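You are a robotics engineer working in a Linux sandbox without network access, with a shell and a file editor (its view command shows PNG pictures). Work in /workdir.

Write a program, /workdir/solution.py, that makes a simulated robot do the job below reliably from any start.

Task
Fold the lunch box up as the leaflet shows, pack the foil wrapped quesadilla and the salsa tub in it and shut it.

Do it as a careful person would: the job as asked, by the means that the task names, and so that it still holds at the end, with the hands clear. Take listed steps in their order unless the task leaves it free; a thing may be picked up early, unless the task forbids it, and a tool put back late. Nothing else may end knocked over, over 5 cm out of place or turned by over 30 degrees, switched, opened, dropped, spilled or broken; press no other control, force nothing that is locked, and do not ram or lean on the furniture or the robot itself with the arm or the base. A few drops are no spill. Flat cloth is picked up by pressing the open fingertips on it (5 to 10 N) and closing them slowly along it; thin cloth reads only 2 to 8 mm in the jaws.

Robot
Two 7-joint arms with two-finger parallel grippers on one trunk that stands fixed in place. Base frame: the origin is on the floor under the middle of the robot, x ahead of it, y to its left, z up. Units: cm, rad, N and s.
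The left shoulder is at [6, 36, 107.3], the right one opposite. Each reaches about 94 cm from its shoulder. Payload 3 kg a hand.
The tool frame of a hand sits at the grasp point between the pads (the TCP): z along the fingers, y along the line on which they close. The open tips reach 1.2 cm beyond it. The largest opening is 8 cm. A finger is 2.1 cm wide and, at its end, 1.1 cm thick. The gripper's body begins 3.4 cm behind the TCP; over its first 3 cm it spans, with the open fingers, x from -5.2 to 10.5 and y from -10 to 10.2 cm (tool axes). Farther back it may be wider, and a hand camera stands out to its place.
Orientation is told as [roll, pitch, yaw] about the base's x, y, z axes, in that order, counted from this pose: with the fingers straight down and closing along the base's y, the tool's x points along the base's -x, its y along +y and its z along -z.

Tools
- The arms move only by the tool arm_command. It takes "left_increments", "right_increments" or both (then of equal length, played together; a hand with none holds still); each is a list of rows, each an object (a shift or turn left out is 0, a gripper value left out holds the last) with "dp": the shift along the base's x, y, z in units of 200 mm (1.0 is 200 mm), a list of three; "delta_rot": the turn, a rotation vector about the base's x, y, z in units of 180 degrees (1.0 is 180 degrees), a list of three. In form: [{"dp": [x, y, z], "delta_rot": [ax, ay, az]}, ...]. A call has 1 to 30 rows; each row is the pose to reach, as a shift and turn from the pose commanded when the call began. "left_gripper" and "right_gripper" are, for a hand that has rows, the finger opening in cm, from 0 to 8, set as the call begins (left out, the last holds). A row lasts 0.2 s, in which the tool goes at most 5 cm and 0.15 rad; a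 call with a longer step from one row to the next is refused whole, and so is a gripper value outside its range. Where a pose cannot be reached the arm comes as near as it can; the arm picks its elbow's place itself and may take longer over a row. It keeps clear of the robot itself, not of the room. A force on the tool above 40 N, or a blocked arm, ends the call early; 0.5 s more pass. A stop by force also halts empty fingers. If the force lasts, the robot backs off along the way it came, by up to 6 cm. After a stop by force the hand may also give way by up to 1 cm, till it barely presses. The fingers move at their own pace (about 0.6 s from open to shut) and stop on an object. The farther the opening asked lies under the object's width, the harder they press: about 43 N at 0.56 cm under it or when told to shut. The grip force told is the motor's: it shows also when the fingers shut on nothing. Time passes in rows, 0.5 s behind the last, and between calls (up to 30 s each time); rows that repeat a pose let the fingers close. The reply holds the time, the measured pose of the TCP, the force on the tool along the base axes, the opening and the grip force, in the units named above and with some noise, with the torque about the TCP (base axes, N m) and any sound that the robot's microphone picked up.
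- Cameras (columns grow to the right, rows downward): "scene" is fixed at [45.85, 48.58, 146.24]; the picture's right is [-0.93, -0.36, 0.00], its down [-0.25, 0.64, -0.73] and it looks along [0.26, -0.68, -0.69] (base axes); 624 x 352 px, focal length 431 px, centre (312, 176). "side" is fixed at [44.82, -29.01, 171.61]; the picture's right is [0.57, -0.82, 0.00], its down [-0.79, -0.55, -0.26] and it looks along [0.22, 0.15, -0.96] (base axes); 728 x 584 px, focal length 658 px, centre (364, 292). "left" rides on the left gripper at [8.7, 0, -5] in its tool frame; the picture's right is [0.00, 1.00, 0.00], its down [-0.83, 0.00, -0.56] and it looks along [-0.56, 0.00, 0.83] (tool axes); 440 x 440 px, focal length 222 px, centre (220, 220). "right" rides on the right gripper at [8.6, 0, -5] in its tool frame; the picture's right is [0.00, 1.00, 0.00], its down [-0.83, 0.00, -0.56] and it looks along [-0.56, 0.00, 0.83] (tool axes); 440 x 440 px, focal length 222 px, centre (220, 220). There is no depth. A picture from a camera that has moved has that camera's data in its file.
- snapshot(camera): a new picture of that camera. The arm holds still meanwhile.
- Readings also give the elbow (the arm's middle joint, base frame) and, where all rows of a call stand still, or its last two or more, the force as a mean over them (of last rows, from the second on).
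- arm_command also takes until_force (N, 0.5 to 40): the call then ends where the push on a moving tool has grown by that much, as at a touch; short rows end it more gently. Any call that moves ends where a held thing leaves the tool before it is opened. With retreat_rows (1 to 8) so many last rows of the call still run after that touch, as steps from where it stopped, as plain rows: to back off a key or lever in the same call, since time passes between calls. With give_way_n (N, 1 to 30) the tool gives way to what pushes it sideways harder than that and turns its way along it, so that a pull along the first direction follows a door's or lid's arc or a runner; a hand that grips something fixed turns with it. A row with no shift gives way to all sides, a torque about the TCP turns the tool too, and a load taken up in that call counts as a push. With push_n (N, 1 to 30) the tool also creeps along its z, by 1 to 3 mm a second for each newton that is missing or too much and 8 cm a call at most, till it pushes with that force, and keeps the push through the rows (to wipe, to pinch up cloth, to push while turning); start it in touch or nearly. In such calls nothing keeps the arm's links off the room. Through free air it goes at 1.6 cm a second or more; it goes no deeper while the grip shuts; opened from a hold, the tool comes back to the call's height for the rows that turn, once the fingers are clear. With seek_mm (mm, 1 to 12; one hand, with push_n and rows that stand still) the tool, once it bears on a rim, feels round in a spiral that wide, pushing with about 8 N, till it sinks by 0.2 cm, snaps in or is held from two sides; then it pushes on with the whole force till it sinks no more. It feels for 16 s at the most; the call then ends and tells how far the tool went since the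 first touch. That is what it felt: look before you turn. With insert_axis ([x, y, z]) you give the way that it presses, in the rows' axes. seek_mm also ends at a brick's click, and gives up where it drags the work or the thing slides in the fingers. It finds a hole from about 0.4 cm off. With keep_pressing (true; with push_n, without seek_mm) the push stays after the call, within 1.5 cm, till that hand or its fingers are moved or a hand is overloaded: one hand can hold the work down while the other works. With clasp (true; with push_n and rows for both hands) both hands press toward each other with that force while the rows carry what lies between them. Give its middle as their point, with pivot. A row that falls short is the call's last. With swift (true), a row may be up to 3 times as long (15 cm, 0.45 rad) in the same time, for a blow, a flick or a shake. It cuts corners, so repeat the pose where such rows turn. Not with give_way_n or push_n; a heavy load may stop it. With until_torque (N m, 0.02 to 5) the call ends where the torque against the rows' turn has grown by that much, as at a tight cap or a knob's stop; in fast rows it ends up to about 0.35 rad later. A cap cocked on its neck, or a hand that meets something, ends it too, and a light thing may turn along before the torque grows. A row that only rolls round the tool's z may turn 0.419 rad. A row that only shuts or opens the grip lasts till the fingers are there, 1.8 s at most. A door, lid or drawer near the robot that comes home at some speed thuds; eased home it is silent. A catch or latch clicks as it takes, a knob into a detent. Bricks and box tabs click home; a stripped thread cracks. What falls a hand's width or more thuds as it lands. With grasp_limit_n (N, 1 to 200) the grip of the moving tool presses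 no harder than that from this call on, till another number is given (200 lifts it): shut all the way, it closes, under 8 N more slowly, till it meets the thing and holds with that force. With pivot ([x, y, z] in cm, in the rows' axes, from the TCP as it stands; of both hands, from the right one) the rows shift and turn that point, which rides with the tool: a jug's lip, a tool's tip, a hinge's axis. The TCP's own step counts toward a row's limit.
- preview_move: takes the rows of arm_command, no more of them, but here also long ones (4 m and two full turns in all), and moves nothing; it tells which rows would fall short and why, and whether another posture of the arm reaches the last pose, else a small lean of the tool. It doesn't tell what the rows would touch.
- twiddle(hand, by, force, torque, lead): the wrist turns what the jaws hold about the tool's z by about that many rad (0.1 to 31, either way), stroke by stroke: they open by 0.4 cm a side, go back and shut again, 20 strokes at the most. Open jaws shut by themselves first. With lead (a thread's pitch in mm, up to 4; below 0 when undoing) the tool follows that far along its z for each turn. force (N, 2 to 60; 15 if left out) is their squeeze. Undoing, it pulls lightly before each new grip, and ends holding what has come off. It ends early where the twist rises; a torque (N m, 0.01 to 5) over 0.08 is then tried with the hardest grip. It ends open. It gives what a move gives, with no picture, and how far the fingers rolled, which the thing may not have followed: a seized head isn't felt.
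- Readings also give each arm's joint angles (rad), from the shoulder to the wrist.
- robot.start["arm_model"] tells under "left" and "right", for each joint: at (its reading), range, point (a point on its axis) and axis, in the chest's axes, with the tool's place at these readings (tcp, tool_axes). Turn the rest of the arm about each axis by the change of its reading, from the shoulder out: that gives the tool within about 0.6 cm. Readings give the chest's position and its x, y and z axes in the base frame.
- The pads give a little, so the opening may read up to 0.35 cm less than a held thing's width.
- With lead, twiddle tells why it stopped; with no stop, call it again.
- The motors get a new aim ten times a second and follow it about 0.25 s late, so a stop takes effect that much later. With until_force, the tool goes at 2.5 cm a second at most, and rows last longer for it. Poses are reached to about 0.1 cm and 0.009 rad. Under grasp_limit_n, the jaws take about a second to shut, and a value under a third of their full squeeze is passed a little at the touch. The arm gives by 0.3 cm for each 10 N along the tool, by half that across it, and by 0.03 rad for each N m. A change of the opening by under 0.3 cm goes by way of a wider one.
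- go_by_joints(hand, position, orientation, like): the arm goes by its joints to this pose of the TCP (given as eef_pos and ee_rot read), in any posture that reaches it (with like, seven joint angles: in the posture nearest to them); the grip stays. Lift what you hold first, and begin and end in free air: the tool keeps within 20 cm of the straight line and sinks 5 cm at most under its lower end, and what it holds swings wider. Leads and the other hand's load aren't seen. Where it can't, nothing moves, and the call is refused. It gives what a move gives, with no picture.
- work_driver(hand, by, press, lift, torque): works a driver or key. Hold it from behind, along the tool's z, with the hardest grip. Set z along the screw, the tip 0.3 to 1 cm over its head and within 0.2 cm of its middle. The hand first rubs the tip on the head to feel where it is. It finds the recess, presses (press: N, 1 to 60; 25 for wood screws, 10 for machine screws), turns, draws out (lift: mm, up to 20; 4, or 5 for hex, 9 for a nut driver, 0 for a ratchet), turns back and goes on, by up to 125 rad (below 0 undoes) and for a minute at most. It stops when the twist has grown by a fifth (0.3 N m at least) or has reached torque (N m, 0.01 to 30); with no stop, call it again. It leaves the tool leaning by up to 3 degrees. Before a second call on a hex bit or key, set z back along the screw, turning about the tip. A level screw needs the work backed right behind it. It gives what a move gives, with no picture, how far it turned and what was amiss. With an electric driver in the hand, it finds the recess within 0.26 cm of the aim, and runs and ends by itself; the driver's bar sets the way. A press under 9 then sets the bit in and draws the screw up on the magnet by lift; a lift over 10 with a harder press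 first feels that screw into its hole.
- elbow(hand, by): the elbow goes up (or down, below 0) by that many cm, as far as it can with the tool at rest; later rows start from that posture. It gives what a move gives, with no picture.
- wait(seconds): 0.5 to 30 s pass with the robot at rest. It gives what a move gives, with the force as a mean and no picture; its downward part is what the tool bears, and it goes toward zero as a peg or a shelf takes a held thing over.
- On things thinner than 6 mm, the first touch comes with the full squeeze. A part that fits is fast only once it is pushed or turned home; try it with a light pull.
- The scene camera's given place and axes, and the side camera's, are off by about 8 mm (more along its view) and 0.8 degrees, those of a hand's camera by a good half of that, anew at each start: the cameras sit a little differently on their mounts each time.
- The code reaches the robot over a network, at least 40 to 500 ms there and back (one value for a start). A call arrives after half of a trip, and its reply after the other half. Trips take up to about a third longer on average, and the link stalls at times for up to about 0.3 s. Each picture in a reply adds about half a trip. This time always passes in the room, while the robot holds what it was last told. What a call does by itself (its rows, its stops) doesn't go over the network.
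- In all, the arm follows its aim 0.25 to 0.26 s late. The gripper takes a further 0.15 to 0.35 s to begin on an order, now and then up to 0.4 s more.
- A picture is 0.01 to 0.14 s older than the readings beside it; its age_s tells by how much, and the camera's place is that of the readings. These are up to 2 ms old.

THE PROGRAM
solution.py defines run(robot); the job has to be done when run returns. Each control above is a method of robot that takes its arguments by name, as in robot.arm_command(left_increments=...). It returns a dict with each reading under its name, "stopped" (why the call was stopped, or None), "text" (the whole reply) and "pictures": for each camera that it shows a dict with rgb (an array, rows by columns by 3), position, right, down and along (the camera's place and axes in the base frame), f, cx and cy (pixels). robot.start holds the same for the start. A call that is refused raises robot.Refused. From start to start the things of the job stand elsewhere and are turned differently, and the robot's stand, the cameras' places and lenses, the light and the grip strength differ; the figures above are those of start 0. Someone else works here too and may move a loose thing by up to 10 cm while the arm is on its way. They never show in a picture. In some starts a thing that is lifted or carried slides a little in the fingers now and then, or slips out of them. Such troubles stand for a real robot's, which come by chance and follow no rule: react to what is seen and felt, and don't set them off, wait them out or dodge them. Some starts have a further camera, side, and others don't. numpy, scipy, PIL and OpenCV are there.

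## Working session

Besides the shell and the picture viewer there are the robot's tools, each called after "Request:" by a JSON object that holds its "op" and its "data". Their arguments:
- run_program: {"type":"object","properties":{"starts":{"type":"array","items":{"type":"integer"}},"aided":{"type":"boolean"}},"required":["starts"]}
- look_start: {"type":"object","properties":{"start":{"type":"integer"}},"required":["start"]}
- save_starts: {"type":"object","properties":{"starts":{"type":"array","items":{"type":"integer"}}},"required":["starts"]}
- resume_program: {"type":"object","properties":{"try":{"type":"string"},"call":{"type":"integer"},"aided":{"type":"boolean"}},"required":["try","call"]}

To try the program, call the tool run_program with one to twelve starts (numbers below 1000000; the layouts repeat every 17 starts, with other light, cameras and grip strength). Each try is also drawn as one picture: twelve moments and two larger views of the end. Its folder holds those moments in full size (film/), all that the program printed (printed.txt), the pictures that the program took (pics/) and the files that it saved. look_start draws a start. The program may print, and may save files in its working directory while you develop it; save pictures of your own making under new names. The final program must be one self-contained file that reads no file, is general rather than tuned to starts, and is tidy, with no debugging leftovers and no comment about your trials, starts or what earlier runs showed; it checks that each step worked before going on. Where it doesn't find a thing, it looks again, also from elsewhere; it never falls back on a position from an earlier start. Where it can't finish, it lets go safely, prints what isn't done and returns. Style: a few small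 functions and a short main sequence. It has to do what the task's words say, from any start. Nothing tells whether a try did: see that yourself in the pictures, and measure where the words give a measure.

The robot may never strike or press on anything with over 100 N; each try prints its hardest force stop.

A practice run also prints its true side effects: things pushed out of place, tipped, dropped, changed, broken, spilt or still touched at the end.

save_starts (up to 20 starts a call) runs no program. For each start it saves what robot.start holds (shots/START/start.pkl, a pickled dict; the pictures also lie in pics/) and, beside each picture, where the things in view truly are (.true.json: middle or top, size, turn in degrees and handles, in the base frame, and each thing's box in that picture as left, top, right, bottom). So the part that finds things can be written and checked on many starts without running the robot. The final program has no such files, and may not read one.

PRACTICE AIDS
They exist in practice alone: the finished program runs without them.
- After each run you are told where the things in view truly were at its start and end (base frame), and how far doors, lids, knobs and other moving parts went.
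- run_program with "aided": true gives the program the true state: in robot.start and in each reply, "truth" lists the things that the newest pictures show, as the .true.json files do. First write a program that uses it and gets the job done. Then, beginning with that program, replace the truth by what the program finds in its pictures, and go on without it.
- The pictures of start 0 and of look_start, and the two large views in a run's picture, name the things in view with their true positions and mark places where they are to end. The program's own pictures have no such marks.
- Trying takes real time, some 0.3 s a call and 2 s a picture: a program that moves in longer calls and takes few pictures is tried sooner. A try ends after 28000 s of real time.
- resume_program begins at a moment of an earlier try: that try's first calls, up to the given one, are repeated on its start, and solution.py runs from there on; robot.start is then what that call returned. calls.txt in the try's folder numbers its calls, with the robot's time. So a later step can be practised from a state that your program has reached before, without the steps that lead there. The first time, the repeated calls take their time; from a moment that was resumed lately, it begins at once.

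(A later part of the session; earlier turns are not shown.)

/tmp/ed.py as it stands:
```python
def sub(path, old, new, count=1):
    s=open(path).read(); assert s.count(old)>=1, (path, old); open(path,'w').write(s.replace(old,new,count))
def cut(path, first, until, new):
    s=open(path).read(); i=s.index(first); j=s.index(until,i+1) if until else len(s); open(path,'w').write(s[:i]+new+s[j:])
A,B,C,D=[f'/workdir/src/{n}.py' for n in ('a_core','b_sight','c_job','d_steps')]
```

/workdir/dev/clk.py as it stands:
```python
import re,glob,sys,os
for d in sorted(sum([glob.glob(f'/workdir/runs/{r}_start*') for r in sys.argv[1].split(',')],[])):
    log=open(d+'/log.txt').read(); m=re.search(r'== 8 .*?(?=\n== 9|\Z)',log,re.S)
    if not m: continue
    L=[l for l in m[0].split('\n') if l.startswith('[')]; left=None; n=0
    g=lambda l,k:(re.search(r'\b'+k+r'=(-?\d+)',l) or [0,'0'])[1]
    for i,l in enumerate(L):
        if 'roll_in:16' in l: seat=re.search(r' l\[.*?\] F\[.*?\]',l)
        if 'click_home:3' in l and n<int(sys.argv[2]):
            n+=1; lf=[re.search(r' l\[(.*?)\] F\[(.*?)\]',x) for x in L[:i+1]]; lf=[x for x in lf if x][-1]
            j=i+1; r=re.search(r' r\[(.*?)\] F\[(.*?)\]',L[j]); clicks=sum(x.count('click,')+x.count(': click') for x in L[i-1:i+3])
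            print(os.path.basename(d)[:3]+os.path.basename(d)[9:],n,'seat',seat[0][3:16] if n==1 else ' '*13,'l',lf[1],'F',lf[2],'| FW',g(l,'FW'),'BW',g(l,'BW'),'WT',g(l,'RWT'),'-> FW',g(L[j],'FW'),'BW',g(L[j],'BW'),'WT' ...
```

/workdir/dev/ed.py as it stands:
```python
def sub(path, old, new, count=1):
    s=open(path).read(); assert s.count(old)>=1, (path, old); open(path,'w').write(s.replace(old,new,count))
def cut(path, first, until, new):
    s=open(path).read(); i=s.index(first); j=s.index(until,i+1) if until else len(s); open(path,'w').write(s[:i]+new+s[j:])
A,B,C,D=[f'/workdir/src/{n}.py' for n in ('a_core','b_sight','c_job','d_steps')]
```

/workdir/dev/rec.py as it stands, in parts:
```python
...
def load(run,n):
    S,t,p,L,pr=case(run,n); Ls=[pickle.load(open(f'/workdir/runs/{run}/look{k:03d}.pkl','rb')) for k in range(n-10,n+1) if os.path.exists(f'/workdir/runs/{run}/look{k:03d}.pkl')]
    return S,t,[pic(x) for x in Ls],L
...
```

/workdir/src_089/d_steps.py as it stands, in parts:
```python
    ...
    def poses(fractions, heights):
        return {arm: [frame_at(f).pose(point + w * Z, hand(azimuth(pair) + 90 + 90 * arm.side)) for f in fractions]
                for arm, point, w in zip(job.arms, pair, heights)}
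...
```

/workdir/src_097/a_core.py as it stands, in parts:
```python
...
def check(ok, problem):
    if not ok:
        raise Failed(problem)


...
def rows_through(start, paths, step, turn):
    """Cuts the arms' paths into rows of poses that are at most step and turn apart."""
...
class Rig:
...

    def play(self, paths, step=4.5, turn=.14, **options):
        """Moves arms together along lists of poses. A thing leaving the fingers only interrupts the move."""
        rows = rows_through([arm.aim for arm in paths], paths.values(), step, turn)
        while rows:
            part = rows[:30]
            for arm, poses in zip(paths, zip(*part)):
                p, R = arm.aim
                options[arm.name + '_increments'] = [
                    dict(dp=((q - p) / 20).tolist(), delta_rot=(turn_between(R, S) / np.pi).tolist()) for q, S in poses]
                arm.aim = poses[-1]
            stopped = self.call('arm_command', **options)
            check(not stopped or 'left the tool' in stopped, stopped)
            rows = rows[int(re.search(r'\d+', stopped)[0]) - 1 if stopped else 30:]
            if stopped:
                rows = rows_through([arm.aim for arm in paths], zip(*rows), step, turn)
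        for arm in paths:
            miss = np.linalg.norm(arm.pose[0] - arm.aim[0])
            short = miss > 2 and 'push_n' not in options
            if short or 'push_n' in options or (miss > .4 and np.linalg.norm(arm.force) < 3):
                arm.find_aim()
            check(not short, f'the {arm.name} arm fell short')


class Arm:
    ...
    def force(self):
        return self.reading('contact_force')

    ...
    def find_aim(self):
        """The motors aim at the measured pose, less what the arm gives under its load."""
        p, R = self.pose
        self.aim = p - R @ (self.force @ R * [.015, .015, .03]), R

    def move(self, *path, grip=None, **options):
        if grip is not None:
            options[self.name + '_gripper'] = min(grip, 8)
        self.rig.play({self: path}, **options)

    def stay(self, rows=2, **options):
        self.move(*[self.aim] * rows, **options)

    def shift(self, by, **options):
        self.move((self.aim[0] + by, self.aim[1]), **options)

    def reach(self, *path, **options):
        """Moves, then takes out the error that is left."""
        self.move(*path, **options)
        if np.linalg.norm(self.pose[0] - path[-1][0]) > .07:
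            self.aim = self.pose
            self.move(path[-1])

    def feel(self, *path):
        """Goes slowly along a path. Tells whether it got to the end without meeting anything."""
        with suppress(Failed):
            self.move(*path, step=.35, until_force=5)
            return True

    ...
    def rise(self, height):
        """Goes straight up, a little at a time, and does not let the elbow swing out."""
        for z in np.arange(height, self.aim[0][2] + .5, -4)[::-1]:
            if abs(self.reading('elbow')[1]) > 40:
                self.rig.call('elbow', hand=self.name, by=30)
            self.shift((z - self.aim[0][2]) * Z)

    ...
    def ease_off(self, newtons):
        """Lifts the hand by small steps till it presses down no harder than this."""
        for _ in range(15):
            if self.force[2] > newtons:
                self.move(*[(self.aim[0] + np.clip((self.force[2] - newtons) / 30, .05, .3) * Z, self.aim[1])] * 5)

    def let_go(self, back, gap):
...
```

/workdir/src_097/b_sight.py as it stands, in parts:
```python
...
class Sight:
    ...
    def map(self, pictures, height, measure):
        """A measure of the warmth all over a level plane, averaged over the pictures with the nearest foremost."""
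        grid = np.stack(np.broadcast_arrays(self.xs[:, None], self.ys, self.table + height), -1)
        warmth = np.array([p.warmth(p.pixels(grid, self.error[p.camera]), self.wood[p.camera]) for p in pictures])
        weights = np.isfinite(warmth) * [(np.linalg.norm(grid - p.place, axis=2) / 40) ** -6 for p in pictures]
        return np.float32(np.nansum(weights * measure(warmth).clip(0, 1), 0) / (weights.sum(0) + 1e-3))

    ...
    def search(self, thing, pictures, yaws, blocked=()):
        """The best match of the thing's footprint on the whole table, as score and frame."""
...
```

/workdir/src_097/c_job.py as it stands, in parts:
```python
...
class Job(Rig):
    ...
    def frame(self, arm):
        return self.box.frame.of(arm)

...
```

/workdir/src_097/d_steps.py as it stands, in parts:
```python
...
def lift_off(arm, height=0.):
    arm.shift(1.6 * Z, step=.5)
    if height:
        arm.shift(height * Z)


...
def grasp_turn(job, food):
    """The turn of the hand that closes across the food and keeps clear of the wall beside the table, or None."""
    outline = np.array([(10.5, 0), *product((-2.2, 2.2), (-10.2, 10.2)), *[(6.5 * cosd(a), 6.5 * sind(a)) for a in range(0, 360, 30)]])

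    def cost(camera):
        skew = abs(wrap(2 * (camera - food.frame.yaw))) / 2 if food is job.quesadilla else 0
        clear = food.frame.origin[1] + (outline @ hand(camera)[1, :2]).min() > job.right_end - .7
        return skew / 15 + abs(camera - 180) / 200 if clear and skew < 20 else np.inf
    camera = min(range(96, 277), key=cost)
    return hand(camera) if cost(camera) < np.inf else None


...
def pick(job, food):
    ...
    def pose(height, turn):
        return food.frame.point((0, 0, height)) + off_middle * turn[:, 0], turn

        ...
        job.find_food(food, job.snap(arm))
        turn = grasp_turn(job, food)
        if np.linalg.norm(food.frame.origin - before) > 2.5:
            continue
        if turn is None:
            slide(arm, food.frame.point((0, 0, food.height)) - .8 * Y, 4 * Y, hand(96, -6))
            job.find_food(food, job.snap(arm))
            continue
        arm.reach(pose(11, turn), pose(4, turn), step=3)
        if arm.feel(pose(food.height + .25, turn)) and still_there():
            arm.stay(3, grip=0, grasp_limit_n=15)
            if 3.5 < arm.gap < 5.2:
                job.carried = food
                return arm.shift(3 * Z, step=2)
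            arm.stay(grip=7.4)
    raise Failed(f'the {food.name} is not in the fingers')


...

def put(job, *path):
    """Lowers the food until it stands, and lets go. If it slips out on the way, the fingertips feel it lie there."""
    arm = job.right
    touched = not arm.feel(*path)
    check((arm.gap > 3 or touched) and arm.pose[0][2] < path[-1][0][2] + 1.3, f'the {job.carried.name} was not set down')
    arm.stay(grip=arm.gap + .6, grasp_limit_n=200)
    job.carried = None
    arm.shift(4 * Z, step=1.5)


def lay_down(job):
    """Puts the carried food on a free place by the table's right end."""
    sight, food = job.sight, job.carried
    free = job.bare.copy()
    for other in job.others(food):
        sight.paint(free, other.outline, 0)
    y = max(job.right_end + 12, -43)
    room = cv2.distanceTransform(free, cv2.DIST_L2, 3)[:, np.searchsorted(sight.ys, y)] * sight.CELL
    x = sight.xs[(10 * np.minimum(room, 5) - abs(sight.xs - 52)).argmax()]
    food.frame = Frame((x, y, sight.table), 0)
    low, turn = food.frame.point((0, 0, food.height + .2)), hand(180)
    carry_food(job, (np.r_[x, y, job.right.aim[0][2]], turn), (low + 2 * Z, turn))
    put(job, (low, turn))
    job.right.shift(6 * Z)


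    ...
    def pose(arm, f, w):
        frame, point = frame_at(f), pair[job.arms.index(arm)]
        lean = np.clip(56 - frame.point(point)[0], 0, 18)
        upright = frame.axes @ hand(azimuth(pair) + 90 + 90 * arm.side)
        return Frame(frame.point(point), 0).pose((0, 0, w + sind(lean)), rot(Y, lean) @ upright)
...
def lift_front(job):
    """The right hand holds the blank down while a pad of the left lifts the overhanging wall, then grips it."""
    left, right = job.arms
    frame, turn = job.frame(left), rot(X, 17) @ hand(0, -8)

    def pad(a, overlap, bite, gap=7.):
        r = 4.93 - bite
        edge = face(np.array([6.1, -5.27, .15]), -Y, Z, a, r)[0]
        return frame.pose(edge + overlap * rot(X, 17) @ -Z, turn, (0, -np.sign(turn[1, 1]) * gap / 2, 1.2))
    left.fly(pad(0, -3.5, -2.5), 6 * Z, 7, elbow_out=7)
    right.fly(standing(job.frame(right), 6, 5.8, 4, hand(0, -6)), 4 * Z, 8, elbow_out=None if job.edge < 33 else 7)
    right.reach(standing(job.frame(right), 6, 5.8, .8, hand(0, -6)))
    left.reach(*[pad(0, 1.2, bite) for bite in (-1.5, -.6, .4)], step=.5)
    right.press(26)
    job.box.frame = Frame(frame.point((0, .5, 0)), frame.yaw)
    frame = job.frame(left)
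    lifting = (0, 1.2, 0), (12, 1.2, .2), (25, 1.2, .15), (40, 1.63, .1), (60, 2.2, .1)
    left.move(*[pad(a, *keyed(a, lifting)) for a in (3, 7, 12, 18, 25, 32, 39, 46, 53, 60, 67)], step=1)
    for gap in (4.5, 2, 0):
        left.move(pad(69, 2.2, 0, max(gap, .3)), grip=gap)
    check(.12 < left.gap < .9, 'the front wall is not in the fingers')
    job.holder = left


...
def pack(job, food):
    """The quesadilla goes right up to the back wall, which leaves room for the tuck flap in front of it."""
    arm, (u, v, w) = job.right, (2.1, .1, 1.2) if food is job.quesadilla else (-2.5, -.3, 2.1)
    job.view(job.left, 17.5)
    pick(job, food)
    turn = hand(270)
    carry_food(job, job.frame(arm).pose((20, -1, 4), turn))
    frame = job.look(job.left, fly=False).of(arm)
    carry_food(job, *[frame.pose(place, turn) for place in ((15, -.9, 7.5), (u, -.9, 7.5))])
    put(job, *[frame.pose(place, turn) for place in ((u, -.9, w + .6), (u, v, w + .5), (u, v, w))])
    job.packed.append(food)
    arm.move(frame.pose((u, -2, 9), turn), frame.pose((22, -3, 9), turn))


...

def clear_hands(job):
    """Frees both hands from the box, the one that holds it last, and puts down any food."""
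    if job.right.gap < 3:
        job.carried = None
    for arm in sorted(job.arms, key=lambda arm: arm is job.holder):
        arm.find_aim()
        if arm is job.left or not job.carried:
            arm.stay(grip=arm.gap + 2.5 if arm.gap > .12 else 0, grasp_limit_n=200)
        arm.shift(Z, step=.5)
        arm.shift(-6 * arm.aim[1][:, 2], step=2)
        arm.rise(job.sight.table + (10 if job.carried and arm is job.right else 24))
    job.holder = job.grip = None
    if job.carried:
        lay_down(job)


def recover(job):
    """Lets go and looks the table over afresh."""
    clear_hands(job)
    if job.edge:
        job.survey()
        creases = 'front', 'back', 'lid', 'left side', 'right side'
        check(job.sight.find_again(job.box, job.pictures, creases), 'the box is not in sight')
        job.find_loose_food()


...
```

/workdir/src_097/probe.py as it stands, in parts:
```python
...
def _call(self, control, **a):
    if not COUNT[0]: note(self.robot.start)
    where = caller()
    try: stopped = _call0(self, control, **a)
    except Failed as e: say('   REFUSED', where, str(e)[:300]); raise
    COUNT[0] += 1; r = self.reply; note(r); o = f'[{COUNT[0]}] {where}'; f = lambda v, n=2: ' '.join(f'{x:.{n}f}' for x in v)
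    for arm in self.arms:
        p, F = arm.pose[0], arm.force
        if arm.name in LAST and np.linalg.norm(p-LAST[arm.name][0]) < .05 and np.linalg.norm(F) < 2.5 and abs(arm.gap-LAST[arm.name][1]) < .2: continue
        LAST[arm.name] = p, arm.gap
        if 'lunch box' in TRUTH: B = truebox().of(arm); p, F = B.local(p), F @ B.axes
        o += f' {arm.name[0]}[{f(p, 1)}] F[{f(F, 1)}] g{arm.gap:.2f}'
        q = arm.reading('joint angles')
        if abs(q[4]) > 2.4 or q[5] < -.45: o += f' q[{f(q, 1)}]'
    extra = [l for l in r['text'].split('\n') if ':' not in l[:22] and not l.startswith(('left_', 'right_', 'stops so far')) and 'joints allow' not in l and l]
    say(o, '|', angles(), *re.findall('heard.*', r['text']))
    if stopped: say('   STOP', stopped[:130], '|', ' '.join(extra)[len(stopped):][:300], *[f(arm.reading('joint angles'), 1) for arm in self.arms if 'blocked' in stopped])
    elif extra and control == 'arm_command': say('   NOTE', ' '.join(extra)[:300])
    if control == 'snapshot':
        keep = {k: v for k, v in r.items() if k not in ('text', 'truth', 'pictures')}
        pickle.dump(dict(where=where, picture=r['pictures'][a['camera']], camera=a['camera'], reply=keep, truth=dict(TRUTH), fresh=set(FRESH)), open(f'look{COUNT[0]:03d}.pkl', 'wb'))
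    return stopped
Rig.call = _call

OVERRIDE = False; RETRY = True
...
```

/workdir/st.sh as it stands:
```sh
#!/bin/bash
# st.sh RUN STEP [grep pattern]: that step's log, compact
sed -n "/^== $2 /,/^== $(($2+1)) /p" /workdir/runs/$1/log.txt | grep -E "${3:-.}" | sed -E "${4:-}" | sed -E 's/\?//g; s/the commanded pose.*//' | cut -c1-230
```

```bash
cd /workdir; S='s/\| (BW|FW).*@/@/'; ./st.sh 097_start58 13 . "$S" | sed -n 2,13p | cut -c1-150; echo; ./st.sh 097_start66 13 . "$S" | sed -n 12,26p | cut -c1-170; echo;  grep -B5 -A1 -m1 "passed its" runs/097_start41/log.txt | cut -c1-200; echo; grep -B6 -A28 -m1 "passed its" runs/097_start44/log.txt | cut -c1-190
```

```text
[351] pack:3 l[17.4 2.0 24.2] F[1.7 -0.1 -0.1] g2.47 r[22.1 -2.3 10.2] F[-0.0 -0.6 -0.6] g5.04 @48.1,-4.9,-90 Q(2.3,0.8,1.1) T[36.2, -51.5, 75.0]-162
[352] pick:13 r[22.1 -2.3 14.0] F[0.3 -1.0 -0.1] g5.04 @48.1,-4.9,-90 Q(2.3,0.8,1.1) T[36.2, -51.5, 75.0]-162
[353] pick:13 r[22.1 -2.3 14.1] F[0.6 -0.4 -0.5] g7.34 @48.1,-4.9,-90 Q(2.3,0.8,1.1) T[36.2, -51.5, 75.0]-162
[354] pick:13 r[40.5 -8.1 14.0] F[0.2 0.2 0.7] g7.34 @48.1,-4.9,-90 Q(2.3,0.8,1.1) T[36.2, -51.5, 75.0]-162
[355] pick:13 r[40.4 -8.2 11.1] F[0.3 -0.3 -0.1] g7.34 @48.1,-4.9,-90 Q(2.3,0.8,1.1) T[36.2, -51.5, 75.0]-162
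[356] pick:14 @48.1,-4.9,-90 Q(2.3,0.8,1.1) T[36.2, -51.5, 75.0]-162
   FIT pick:14 salsa tub q=0.86 err [-0.    0.01 -0.01] 161.6 prior [-0.16  0.16]
[357] pick:22 r[46.3 -11.7 10.7] F[-1.8 0.2 1.9] g7.34 @48.1,-4.9,-90 Q(2.3,0.8,1.1) T[36.2, -51.5, 75.0]-162
   STOP stopped in row 5 (right hand): the force on the tool passed its limit at 40 N (the readings are from after the stop); the commande | 
   FAILED check:2 stopped in row 5 (right hand): the force on the tool passed its limit at 40 N (the readings are from after the stop); 
[358] clear_hands:7 l[17.4 2.0 24.2] F[0.7 0.1 0.2] g4.95 @48.1,-4.9,-90 Q(2.3,0.8,1.1) T[36.2, -51.5, 75.0]-162
[359] clear_hands:8 l[17.4 2.0 25.2] F[-0.8 -0.3 -0.3] g4.95 @48.1,-4.9,-90 Q(2.3,0.8,1.1) T[36.2, -51.5, 75.0]-162

[401] still_there:1 @48.2,-5.0,-90 Q(2.0,0.7,1.1) T[57.3, -42.5, 75.0]18
[402] pick:24 r[37.6 9.1 2.1] F[0.4 -0.3 0.7] g4.13 @48.2,-5.0,-90 Q(2.0,0.7,1.1) T[57.3, -42.6, 75.0]18
[403] pick:27 r[37.5 9.1 5.0] F[0.8 -0.4 -0.8] g4.13 @48.2,-5.0,-90 Q(2.0,0.7,1.1) T[57.3, -42.5, 77.9]18
[404] pack:6 r[20.0 -0.6 5.0] F[0.5 0.5 0.2] g4.13 @48.2,-5.0,-90 Q(2.0,0.7,1.1) T[47.7, -25.0, 78.0]19
[405] pack:7 @48.2,-5.0,-90 Q(2.0,0.7,1.1) T[47.7, -25.0, 78.0]19
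   FIT pack:7 lunch box q=0.91 err [-0.02  0.18 -0.03] 1.0 prior [-0. -0.]
[406] pack:8 r[15.0 -0.4 8.5] F[0.7 0.4 0.1] g4.13 @48.2,-5.0,-90 Q(2.0,0.7,1.1) T[47.9, -20.0, 81.5]19
[407] pack:8 r[-2.4 -0.8 8.7] F[0.5 -0.4 -0.8] g4.13 @48.2,-5.0,-90 Q(2.0,0.7,1.1) T(-2.5,-0.7,7.6)
[408] put:3 r[-2.5 -0.1 3.2] F[1.8 -0.2 2.9] g4.13 @48.2,-5.0,-90 Q(2.0,0.7,1.1) T(-2.5,0.0,2.1)
[409] put:5 r[-2.5 -0.1 3.2] F[0.2 -0.8 0.6] g4.72 @48.2,-5.0,-90 Q(2.1,0.7,1.1) T(-2.5,0.0,1.3)
   STOP stopped in row 1 (right hand): the force on the tool passed its limit at 40 N (the readings are from after the stop); the commande | 
   FAILED check:2 stopped in row 1 (right hand): the force on the tool passed its limit at 40 N (the readings are from after the stop); 
[410] clear_hands:7 l[17.5 2.0 24.2] F[0.6 0.2 0.3] g4.95 r[-2.5 -0.1 3.2] F[0.1 -0.6 -0.4] g5.13 @48.2,-5.0,-90 Q(2.1,0.7,1.1) T(-2.5,0.0,1.3)
[411] clear_hands:8 l[17.5 2.1 25.2] F[-0.6 0.8 0.2] g4.95 @48.2,-5.0,-90 Q(2.1,0.7,1.1) T(-2.5,0.0,1.3)
[412] clear_hands:9 l[17.7 2.1 31.2] F[-0.9 0.6 -0.4] g4.95 @48.2,-5.0,-90 Q(2.1,0.7,1.1) T(-2.5,0.0,1.3)

[71] lift_front:17 l[6.2 -4.4 4.7] F[-1.1 -4.7 0.6] g7.07 r[6.0 5.2 1.5] F[1.1 2.1 25.0] g7.96 | FW=59 @33.7,-8.7,-89
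[72] lift_front:19 l[6.1 -5.3 4.4] F[-1.7 -3.1 0.2] g4.52 r[6.0 5.2 1.5] F[0.6 1.2 25.7] g7.96 | FW=62 @33.7,-8.7,-89
[73] lift_front:19 l[6.1 -6.4 4.0] F[-0.5 -4.0 -1.4] g2.06 r[6.0 5.2 1.5] F[0.4 1.3 27.1] g7.96 | FW=63 @33.7,-8.7,-89
[74] lift_front:19 l[6.1 -6.6 3.9] F[-3.0 5.4 4.0] g0.27 r[6.0 5.2 1.5] F[0.2 -0.1 26.3] g7.96 | FW=69 @33.6,-8.7,-88
[75] raise_front:9 l[6.1 -6.7 3.9] F[-1.0 0.4 1.1] g0.26 r[6.0 5.2 1.6] F[-0.5 0.6 0.2] g7.96 | FW=70 @33.5,-8.7,-88
   STOP stopped in row 3 (right hand): the force on the tool passed its limit at 40 N (the readings are from after the stop); the commande | 
   FAILED check:2 stopped in row 3 (right hand): the force on the tool passed its limit at 40 N (the readings are from after the stop); the commanded pose is now the measured one

[96] lift_front:13 r[5.8 5.3 1.5] F[1.9 -4.4 25.3] g8.00 |  @42.7,-8.8,-92
[97] lift_front:13 r[5.8 5.3 1.5] F[0.0 -2.9 28.4] g8.00 |  @42.7,-8.8,-92
[98] lift_front:17 l[6.0 -4.3 4.7] F[-1.0 -5.6 1.0] g7.04 r[5.9 5.3 1.5] F[-0.8 1.2 25.8] g7.99 | FW=59 @43.0,-8.7,-93
[99] lift_front:19 l[6.0 -5.3 4.4] F[-1.3 -2.8 -1.9] g4.56 r[5.9 5.3 1.5] F[-0.7 2.2 26.4] g7.99 | FW=62 @43.0,-8.7,-93
[100] lift_front:19 l[6.0 -6.5 3.9] F[-1.4 -3.4 1.0] g1.98 r[5.9 5.3 1.5] F[-0.4 2.0 25.8] g7.99 | FW=62 @43.0,-8.7,-93
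[101] lift_front:19 l[6.0 -6.5 3.9] F[-2.9 0.4 -0.7] g0.27 r[6.1 5.3 1.6] F[0.0 -1.2 5.2] g8.00 | FW=71 @42.9,-8.6,-92
   STOP stopped in row 1 (right hand): the force on the tool passed its limit at 40 N (the readings are from after the stop); the commande | 
   FAILED check:2 stopped in row 1 (right hand): the force on the tool passed its limit at 40 N (the readings are from after the stop); the commanded pose is now the measured one
[102] clear_hands:7 l[5.8 -7.1 3.8] F[2.2 -1.5 -0.6] g2.76 | FW=48 RBE=2 ROW=2 @43.3,-8.6,-94 tilt2
[103] clear_hands:8 l[5.6 -7.4 4.9] F[1.0 -0.3 -0.2] g2.78 r[5.8 5.1 1.7] F[-0.5 0.7 3.3] g7.98 | FW=48 RBE=3 RLW=2 ROW=3 @43.4,-8.6,-95 tilt3
[104] clear_hands:9 l[6.3 -9.3 10.5] F[-0.1 -0.4 0.0] g2.77 r[5.8 5.0 1.6] F[0.1 -0.2 1.0] g8.01 | FW=34 @43.5,-8.6,-96
[105] clear_hands:10 l[6.2 -9.4 11.9] F[0.5 0.5 0.3] g2.77 | FW=34 @43.5,-8.5,-96
[106] clear_hands:10 l[6.0 -9.6 15.8] F[-0.2 -0.5 -0.1] g2.77 | FW=34 @43.6,-8.5,-96
[107] clear_hands:10 l[6.1 -9.4 19.7] F[0.1 -0.6 -0.6] g2.77 | FW=34 @43.6,-8.5,-96
[108] clear_hands:10 l[5.8 -9.4 23.8] F[-0.4 0.5 -0.7] g2.77 | FW=34 @43.6,-8.5,-96
[109] clear_hands:7 | FW=34 @43.6,-8.5,-96
[110] clear_hands:8 r[5.8 4.9 2.5] F[1.0 0.8 -0.6] g8.01 | FW=34 @43.6,-8.5,-96
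[111] clear_hands:9 r[6.5 4.9 8.5] F[-0.2 0.3 0.4] g8.01 | FW=34 @43.6,-8.5,-96
[112] clear_hands:10 r[6.5 5.2 11.8] F[1.1 0.2 -0.4] g8.01 | FW=34 @43.6,-8.5,-96
[113] clear_hands:10 r[6.3 5.1 15.9] F[-0.4 1.0 0.6] g8.01 | FW=34 @43.6,-8.5,-96
[114] clear_hands:10 r[6.4 5.2 20.0] F[0.1 0.4 -0.9] g8.01 | FW=34 @43.6,-8.5,-96
[115] clear_hands:10 l[5.8 -9.4 23.8] F[-0.5 0.1 0.1] g2.77 r[6.4 5.4 24.1] F[-0.5 -0.2 -0.4] g8.01 | FW=34 @43.6,-8.5,-96
[116] survey:5 l[5.8 -9.5 28.1] F[0.7 -0.1 -0.2] g2.77 r[6.3 5.3 24.1] F[-0.4 0.5 -0.1] g8.01 | FW=34 @43.6,-8.5,-96
   NOTE left hand out of reach, approached as far as the arm can: row 2 (row 2: the arm would meet the other arm; short by 0.9 cm and 0.0 rad)
[117] survey:5 l[5.8 -9.5 28.1] F[0.4 -0.3 -0.1] g7.98 | FW=34 @43.6,-8.5,-96
   FAILED survey:5 the robot refused: it found no way there; nothing moved
   REFUSED survey:5 the robot refused: it found no way there; nothing moved
[118] clear_hands:7 | FW=34 @43.6,-8.5,-96
[119] clear_hands:8 | FW=34 @43.6,-8.5,-96
   NOTE left hand out of reach, approached as far as the arm can: row 1 (row 1: the arm would meet the other arm; short by 0.5 cm and 0.0 rad)
[120] clear_hands:9 | FW=34 @43.6,-8.5,-96
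   NOTE left hand out of reach, approached as far as the arm can: row 1 (row 1: the arm would meet the other arm; short by 2.1 cm and 0.0 rad)
   FAILED check:2 the left arm fell short
[121] clear_hands:7 | FW=34 @43.6,-8.5,-96
[122] clear_hands:8 | FW=34 @43.6,-8.5,-96
```

```bash
cd /workdir; for r in 092_start7 093_start7 094_start41 097_start41 097_start58 097_start67 092_start16 097_start43 097_start53; do python3 -c "
s=eval(open('runs/$r/state01.txt').read()); print('$r', round(s['edge'],1), round(s['right_end'],1))"; done; S='s/\| (BW|FW).*@/@/'; ./st.sh 092_start7 13 'pick' "$S" | cut -c1-130 | head -8; python3 - <<'EOF'
import pickle,glob,numpy as np
np.set_printoptions(precision=2,suppress=True)
for f in sorted(glob.glob('/workdir/runs/097_start58/look35[67].pkl'))+sorted(glob.glob('/workdir/runs/092_start7/look*.pkl'))[-9:]:
    L=pickle.load(open(f,'rb')); r=L['reply']
    if 'pick' in L['where'] or 'still' in L['where']: print(f[-22:],L['where'],*[np.array(r['right_'+k]) for k in ('eef_pos','ee_rot','joint angles','elbow')])
EOF
./st.sh 097_start43 13 'pick|slide|STOP|FAIL' "$S" | cut -c1-130 | head -24
```

```text
092_start7 25.0 -57.4
093_start7 25.0 -57.4
094_start41 25.0 -57.4
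097_start41 25.0 -57.4
097_start58 25.0 -57.4
097_start67 25.0 -57.4
092_start16 25.4 -57.4
097_start43 30.2 -52.6
097_start53 30.2 -52.6
[338] pick:12 r[22.0 -2.3 13.9] F[0.2 -0.3 -0.2] g5.04 @48.0,-5.0,-90
[339] pick:12 r[22.0 -2.4 13.9] F[0.1 -0.1 -0.5] g7.44 @48.0,-5.0,-90
[340] pick:12 r[46.6 -11.8 14.0] F[0.2 0.3 0.0] g7.44 @48.0,-5.0,-90
[341] pick:12 r[46.5 -11.8 11.0] F[-0.5 -0.5 0.0] g7.44 @48.0,-5.0,-90
[342] pick:13 @48.0,-5.0,-90
   FIT pick:13 salsa tub q=0.86 err [ 0.03 -0.02 -0.01] 161.3 prior [-0.16  0.16]
[343] pick:16 r[46.5 -11.9 4.0] F[-0.4 -1.7 0.9] g7.44 @48.0,-5.0,-90
[344] pick:17 r[46.5 -11.8 2.3] F[0.7 0.9 0.0] g7.44 @48.0,-5.0,-90
97_start58/look356.pkl pick:14 [ 39.9  -45.29  85.07] [ 0.    0.   -1.12] [-0.34 -0.07  0.07  2.88  0.02  0.33  0.84] [ 12.13 -37.26 139.44]
[404] pick:13 r[22.0 -3.1 14.1] F[0.1 -0.4 0.5] g5.06 @48.4,-5.0,-90 Q(2.1,0.7,1.1) T[60.2, -40.4, 75.0]174
[405] pick:13 l[17.5 1.8 24.2] F[-0.3 -0.1 0.1] g2.42 r[22.1 -3.0 14.1] F[0.2 -0.7 -0.7] g7.33 @48.4,-5.0,-90 Q(2.1,0.7,1.1) T[60.
[406] pick:13 r[35.4 11.6 14.0] F[0.1 -0.1 -0.5] g7.33 @48.4,-5.0,-90 Q(2.1,0.7,1.1) T[60.2, -40.4, 75.0]174
[407] pick:13 r[35.5 11.6 11.1] F[0.4 -0.1 0.5] g7.33 @48.4,-5.0,-90 Q(2.1,0.7,1.1) T[60.2, -40.4, 75.0]174
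[408] pick:14 @48.4,-5.0,-90 Q(2.1,0.7,1.1) T[60.2, -40.4, 75.0]174
   FIT pick:14 salsa tub q=0.86 err [ 0.17  0.02 -0.01] -173.9 prior [0.2  0.02]
[409] pick:22 r[35.6 11.7 3.9] F[0.3 -0.3 0.3] g7.33 @48.4,-5.0,-90 Q(2.1,0.7,1.1) T[60.2, -40.4, 75.0]174
[410] pick:22 r[35.3 11.6 3.9] F[0.2 0.5 0.4] g7.33 @48.4,-5.0,-90 Q(2.1,0.7,1.1) T[60.2, -40.4, 75.0]174
[411] pick:23 r[35.3 11.5 2.3] F[0.8 -0.3 0.3] g7.33 @48.4,-5.0,-90 Q(2.1,0.7,1.1) T[60.2, -40.4, 75.0]174
[413] pick:24 r[35.3 11.5 2.3] F[0.2 -0.7 0.5] g4.14 @48.4,-5.0,-90 Q(2.1,0.7,1.1) T[60.2, -40.3, 75.0]173
[414] pick:27 r[35.1 11.6 5.2] F[0.4 0.1 -0.3] g4.14 @48.4,-5.0,-90 Q(2.1,0.7,1.1) T[60.2, -40.2, 78.0]173
```

```bash
cd /workdir; ls runs/097_start58/pics | tail -5; ls runs/097_start58/pics | wc -l; python3 - <<'EOF'
import pickle,glob,numpy as np
from PIL import Image
np.set_printoptions(precision=2,suppress=True)
for f in ['/workdir/runs/092_start7/look342.pkl']+sorted(glob.glob('/workdir/runs/097_start67/look*.pkl'))+sorted(glob.glob('/workdir/runs/093_start*/look*.pkl')):
    L=pickle.load(open(f,'rb')); r=L['reply']
    if ('pick' in L['where'] or 'still' in L['where']) and r['right_eef_pos'][1]<-45: print(f[-22:],L['where'],*[np.array(r['right_'+k]) for k in ('eef_pos','ee_rot','joint angles')])
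a=[pickle.load(open(f,'rb'))['picture']['rgb'] for f in sorted(glob.glob('/workdir/runs/097_start58/look*.pkl')) if f[-7:-4] in ('356','371','374')]
Image.fromarray(np.hstack(a)).save('/tmp/o.png'); print(len(a))
EOF
```

```text
485_left.png
486_right.json
486_right.png
492_right.json
492_right.png
146
092_start7/look342.pkl pick:13 [ 36.25 -51.54  84.96] [-0.01  0.   -1.29] [-0.51 -0.09  0.04  2.91 -0.    0.33  0.82]
97_start67/look392.pkl pick:14 [ 51.08 -45.59  85.14] [ 0.    0.01 -0.95] [-0.15  0.17 -0.05  2.53  0.03  0.45  0.72]
97_start67/look396.pkl still_there:1 [ 51.17 -50.17  76.27] [ 0.   -0.   -0.94] [-0.24  0.45 -0.05  2.45  0.09  0.24  0.56]
3
```

View /tmp/o.png

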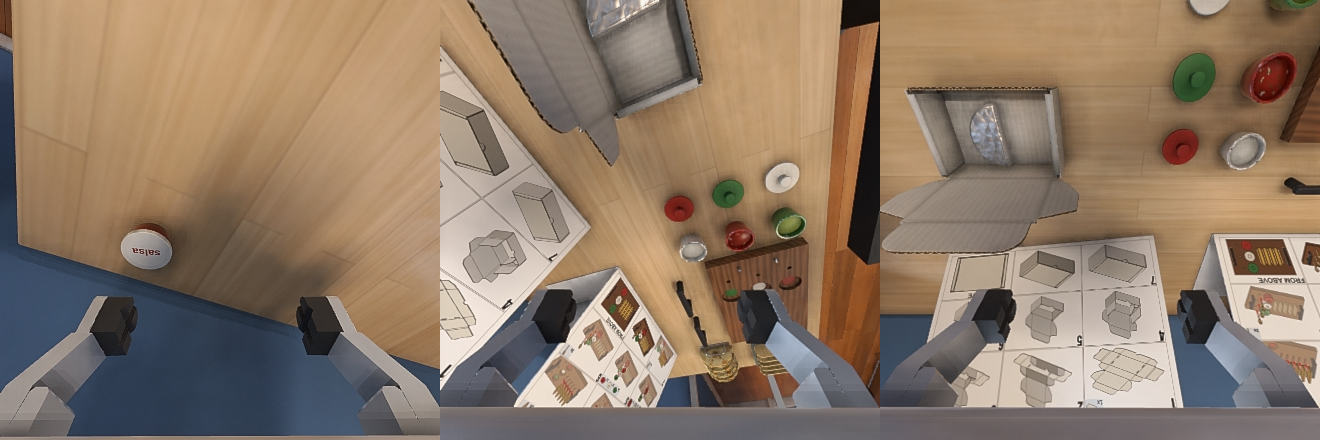

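```bash
cd /workdir; cat > /tmp/e7.py <<'EOF'
exec(open('/workdir/dev/ed.py').read())
# harmless moves
sub(A, '''    def play(self, paths, step=4.5, turn=.14, **options):
        """Moves arms together along lists of poses. A thing leaving the fingers only interrupts the move."""
''', '''    def play(self, paths, step=4.5, turn=.14, jolts=0, **options):
        """Moves arms together along lists of poses.

        The move goes on after a thing has left the fingers, and after as many other stops as there may be jolts.
        """
''')
sub(A, '''            check(not stopped or 'left the tool' in stopped, stopped)
            rows = rows[int(re.search(r'\\d+', stopped)[0]) - 1 if stopped else 30:]
            if stopped:
                rows = rows_through([arm.aim for arm in paths], zip(*rows), step, turn)
''', '''            if stopped:
                jolts -= 'left the tool' not in stopped
                check(jolts >= 0, stopped)
                row = int(re.search(r'\\d+', stopped)[0])
                rows = rows_through([arm.aim for arm in paths], zip(*rows[min(row, len(rows)) - 1:]), step, turn)
            else:
                rows = rows[30:]
''')
sub(A, '''                self.move(*[(self.aim[0] + np.clip((self.force[2] - newtons) / 30, .05, .3) * Z, self.aim[1])] * 5)
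''', '''                higher = self.aim[0] + np.clip((self.force[2] - newtons) / 30, .05, .3) * Z
                self.move(*[(higher, self.aim[1])] * 5, jolts=1)
''')
sub(D, "    arm.shift(1.6 * Z, step=.5)\n", "    arm.shift(1.6 * Z, step=.5, jolts=1)\n")
sub(D, '''    for gap in (4.5, 2, 0):
        left.move(pad(69, 2.2, 0, max(gap, .3)), grip=gap)
''', '''    for gap in (4.5, 2):
        left.move(pad(69, 2.2, 0, gap), grip=gap)
    right.ease_off(15)
    left.move(pad(69, 2.2, 0, .3), grip=0, jolts=1)
''')
# pick
sub(D, "*product((-2.2, 2.2), (-10.2, 10.2))", "*product((-3.2, 3.2), (-11, 11))")
sub(D, '''        arm.reach(pose(11, turn), pose(4, turn), step=3)
''', '''        if not arm.feel(pose(11, turn)):
            job.right_end += .8
            continue
        arm.reach(pose(4, turn), step=3)
''')
# put
cut(D, "def put(job", "def lay_down", '''def lower(job, *path):
    """Lowers the food until it stands. If it slips out on the way, the fingertips feel it lie there."""
    arm = job.right
    touched = not arm.feel(*path)
    check((arm.gap > 3 or touched) and arm.pose[0][2] < path[-1][0][2] + 1.3, f'the {job.carried.name} was not set down')
    job.carried = None


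def leave_food(arm):
    arm.stay(grip=arm.gap + .6, grasp_limit_n=200, jolts=1)
    arm.shift(4 * Z, step=1.5)


''')
sub(D, '''    put(job, (low, turn))
''', '''    lower(job, (low, turn))
    leave_food(job.right)
''')
sub(D, '''    put(job, *[frame.pose(place, turn) for place in ((u, -.9, w + .6), (u, v, w + .5), (u, v, w))])
    job.packed.append(food)
''', '''    lower(job, *[frame.pose(place, turn) for place in ((u, -.9, w + .6), (u, v, w + .5), (u, v, w))])
    job.packed.append(food)
    leave_food(arm)
''')
sub(D, '''else (-2.5, -.3, 2.1)
''', '''else (-2.5, -.3, 2.3)
    if food in job.packed:
        return
''')
cut(D, "def clear_hands", "def recover", '''def clear_hands(job):
    """Frees both hands from the box, the one that holds it last, takes them up and apart and puts down any food."""
    if job.right.gap < 3:
        job.carried = None
    arms = sorted(job.arms, key=lambda arm: arm is job.holder)
    job.holder = job.grip = None
    for arm in arms:
        laden = job.carried and arm is job.right
        arm.find_aim()
        with suppress(Failed):
            if not laden:
                arm.stay(grip=np.clip(4.5, arm.gap + .6, arm.gap + 2.5) if arm.gap > .12 else 0, grasp_limit_n=200)
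            arm.shift(Z, step=.5, jolts=1)
            arm.shift(-6 * arm.aim[1][:, 2], step=2)
            arm.rise(job.sight.table + (10 if laden else 24))
    for arm in arms:
        with suppress(Failed):
            arm.shift(-arm.side * np.clip(16 + arm.side * (arm.aim[0][1] + 10), 0, 12) * Y)
    if job.carried:
        lay_down(job)


''')
EOF
python3 /tmp/e7.py; sed -n '/^def grasp_turn/,/^def carry_food/p' src/d_steps.py | head -5; sed -n '/^def clear_hands/,/^def recover/p' src_097/d_steps.py | head -3
```

```text
def grasp_turn(job, food):
    """The turn of the hand that closes across the food and keeps clear of the wall beside the table, or None."""
    outline = np.array([(10.5, 0), *product((-3.2, 3.2), (-11, 11)), *[(6.5 * cosd(a), 6.5 * sind(a)) for a in range(0, 360, 30)]])

    def cost(camera):
def clear_hands(job):
    """Frees both hands from the box, the one that holds it last, and puts down any food."""
    if job.right.gap < 3:
```

```bash
cd /workdir; cat runs/09*/log.txt runs/08*/log.txt 2>/dev/null | grep "   STOP" | sed -E 's/[0-9.]+/N/g; s/(left|right) hand/H/; s/\|.*//' | cut -c1-120 | sort | uniq -c | sort -rn | head -12; python3 dev/clk.py 097 12 | cut -c1-170 | head -20; python3 dev/m2.py 7,16 12 13 | cut -c1-120 | head -20
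```

```text
     49    STOP stopped in row N (H): the force on the tool changed by as much as was asked; the commanded pose now lies on the 
     44    STOP stopped in row N (H): the held thing left the tool; the commanded pose is now the measured one 
     30    STOP stopped in row N (H): the force on the tool passed its limit at N N (the readings are from after the stop); the 
      9    STOP stopped in row N (H): the arm was blocked (forearm on something outside); the commanded pose is now the measured
      6    STOP stopped in row N (H): the arm was blocked; the commanded pose is now the measured one 
      3    STOP stopped (H): the force on the tool passed its limit at N N (the readings are from after the stop); the commanded
      1    STOP stopped in row N (H): the held thing left the tool; the commanded pose is now the measured one
09736 1 seat 8.9 2.0 5.7]  l 9.2 1.6 5.9 F -0.9 1.3 3.0 | FW 90 BW 85 WT 68 -> FW 90 BW 85 WT 92 r 7.9 -0.5 1.8 F 4.5 -8.0 27.4 CLICK
09741 1 seat 9.1 1.8 5.8]  l 9.0 1.8 6.0 F 1.1 0.1 4.1 | FW 91 BW 85 WT 69 -> FW 90 BW 85 WT 92 r 8.0 -0.5 1.8 F 5.0 -7.3 29.3 CLICK
09743 1 seat 9.1 1.8 5.8]  l 8.9 1.8 6.0 F -0.2 1.1 3.8 | FW 90 BW 85 WT 69 -> FW 89 BW 85 WT 69 r 8.0 -0.5 2.3 F 0.8 -0.5 0.1 CLICK
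09748 1 seat 8.8 1.9 5.7]  l 9.0 1.8 5.9 F -0.2 0.6 4.1 | FW 91 BW 85 WT 69 -> FW 91 BW 85 WT 91 r 8.0 -0.5 1.8 F 2.5 -9.0 30.2 CLICK
09752 1 seat 8.9 1.9 5.7]  l 8.9 1.9 5.9 F -0.2 1.0 3.3 | FW 91 BW 85 WT 69 -> FW 90 BW 85 WT 92 r 7.9 -0.4 1.8 F 4.2 -8.9 28.3 CLICK
09753 1 seat 9.0 1.9 5.7]  l 8.9 1.9 5.9 F -0.1 0.5 4.0 | FW 92 BW 85 WT 67 -> FW 91 BW 85 WT 90 r 8.0 -0.5 1.8 F 2.8 -7.8 28.4 CLICK
09755 1 seat 8.7 1.9 5.7]  l 8.8 1.7 5.9 F 0.3 1.2 4.8 | FW 91 BW 86 WT 68 -> FW 91 BW 86 WT 90 r 8.1 -0.3 1.8 F 2.1 -7.5 31.3 CLICK
09756 1 seat 8.8 2.1 5.6]  l 8.9 2.0 5.9 F -0.6 -0.5 2.7 | FW 91 BW 84 WT 68 -> FW 91 BW 84 WT 91 r 8.0 -0.5 1.8 F 1.0 -6.0 27.3 CLICK
09758 1 seat 9.0 1.9 5.8]  l 9.0 1.8 5.9 F -0.9 0.3 2.9 | FW 91 BW 85 WT 68 -> FW 91 BW 85 WT 91 r 8.0 -0.5 1.8 F 3.8 -6.1 28.5 CLICK
09766 1 seat 9.0 1.9 5.7]  l 9.1 1.8 5.9 F 0.0 0.2 2.6 | FW 90 BW 85 WT 66 -> FW 90 BW 85 WT 92 r 8.0 -0.3 1.8 F 3.8 -4.6 30.8 CLICK
09767 1 seat 8.9 1.9 5.7]  l 9.0 1.8 5.9 F 0.3 -0.7 3.4 | FW 91 BW 85 WT 69 -> FW 91 BW 85 WT 91 r 8.0 -0.4 1.8 F 2.6 -7.0 28.4 CLICK
7 12 pack 20 calls 27 s
    7 lower:3<pack:11 r bbox/LID=0.1;
    7 leave_food:2<pack:13 r bbox/LID=0.1;
7 13 pack 20 calls 30 s
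    7 pick:25<pack:6 j6=0.06;
    7 pick:26<pack:6 j6=0.0;
    7 pick:27<pack:6 j6=0.0;
    7 pick:30<pack:6 j6=0.05;
    7 carry_food:2<pack:8 j6=0.1;
right end -58 total 354 519
16 12 pack 20 calls 27 s
    16 pick:26<pack:6 j6=0.12;
    16 pick:27<pack:6 j6=0.12;
    16 lower:3<pack:11 r bbox/LID=0.1;
    16 leave_food:2<pack:13 r bbox/LID=0.1;
16 13 pack 20 calls 29 s
right end -58 total 363 536
```

```bash
cd /workdir; cat > /tmp/e8.py <<'EOF'
exec(open('/workdir/dev/ed.py').read())
sub(A, '''                row = int(re.search(r'\\d+', stopped)[0])
                rows = rows_through([arm.aim for arm in paths], zip(*rows[min(row, len(rows)) - 1:]), step, turn)
''', '''                row = min([len(part), *map(int, re.findall(r'row (\\d+)', stopped))])
                rows = rows_through([arm.aim for arm in paths], zip(*rows[row - 1:]), step, turn)
''')
EOF
python3 /tmp/e8.py; awk 'length>120{print FILENAME":"FNR": "$0}' src/[abcd]_*.py; python3 -m pyflakes --version 2>/dev/null
```

```text
src/b_sight.py:29:                 ('wing', 'lid', 7.2, [(7.2, 10.55), (8.65, 10.95), (10.1, 12.65), (11.4, 15), (11.4, 18.55), (7.2, 19.9)])):
src/b_sight.py:239:         """Tries other angles for these creases, then other places up to 10 cm away. Tells whether it found the thing."""
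src/c_job.py:17:         if self.holder and (self.holder.gap < .12 or f'{self.holder.name} hand): the held thing left' in (stopped or '')):
src/d_steps.py:52:     x, y, _ = min(job.box.frame.point(PRESS_POINTS.reshape(-1, 3)), key=lambda point: np.hypot(point[0] - 48, point[1] + 20))
src/d_steps.py:74:     outline = np.array([(10.5, 0), *product((-3.2, 3.2), (-11, 11)), *[(6.5 * cosd(a), 6.5 * sind(a)) for a in range(0, 360, 30)]])
src/d_steps.py:139:     check((arm.gap > 3 or touched) and arm.pose[0][2] < path[-1][0][2] + 1.3, f'the {job.carried.name} was not set down')
src/d_steps.py:209:     job.play({arm: [(arm.aim[0] + (0, -arm.side * out, up), arm.aim[1]) for out, up in ((0, .3), (0, .6), (0, 2), (0, 8), (5, 22))]
src/d_steps.py:265:     right.move(standing(frame, 11.4, 12, 3, hand(0)), standing(frame, 11.4, 12, 3, turn), standing(frame, 11.4, 7.8, 1.5, turn))
src/d_steps.py:292:         return frame.pose(face(crease, Y, Z, a, r or np.interp(a, (75, 110, 140), (17.7, 16, 12)))[0], turn, (1, 0, 1.2))
src/d_steps.py:373: BACK_EAR = (40, -80, -31, 12, 3.6, 2.8), (80, -88, -31, 14, 3.5, 2.8), (120, -95, -26, 20, 3.3, 3), (168, -98, -23, 23, 3.1, 3)
src/d_steps.py:612:     return frame.pose(HINGE + X + reach * along_lid(lid) + .15 * along_lid(lid - 90), turn, (0, np.sign(turn[1, 1]) * 1.75, 1.2))
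src/d_steps.py:641:     path = [bearing(frame, face(crease, along_lid(-3), along_lid(87), a, 3.3), turn, 3.5, -Y) for a in range(0, 101, 10)]
src/d_steps.py:667:     check(job.sight.best_fit(box, job.snap(job.right), (), guesses) > .5 and box.folds['lid'] > 70, 'the lid sprang open')
```

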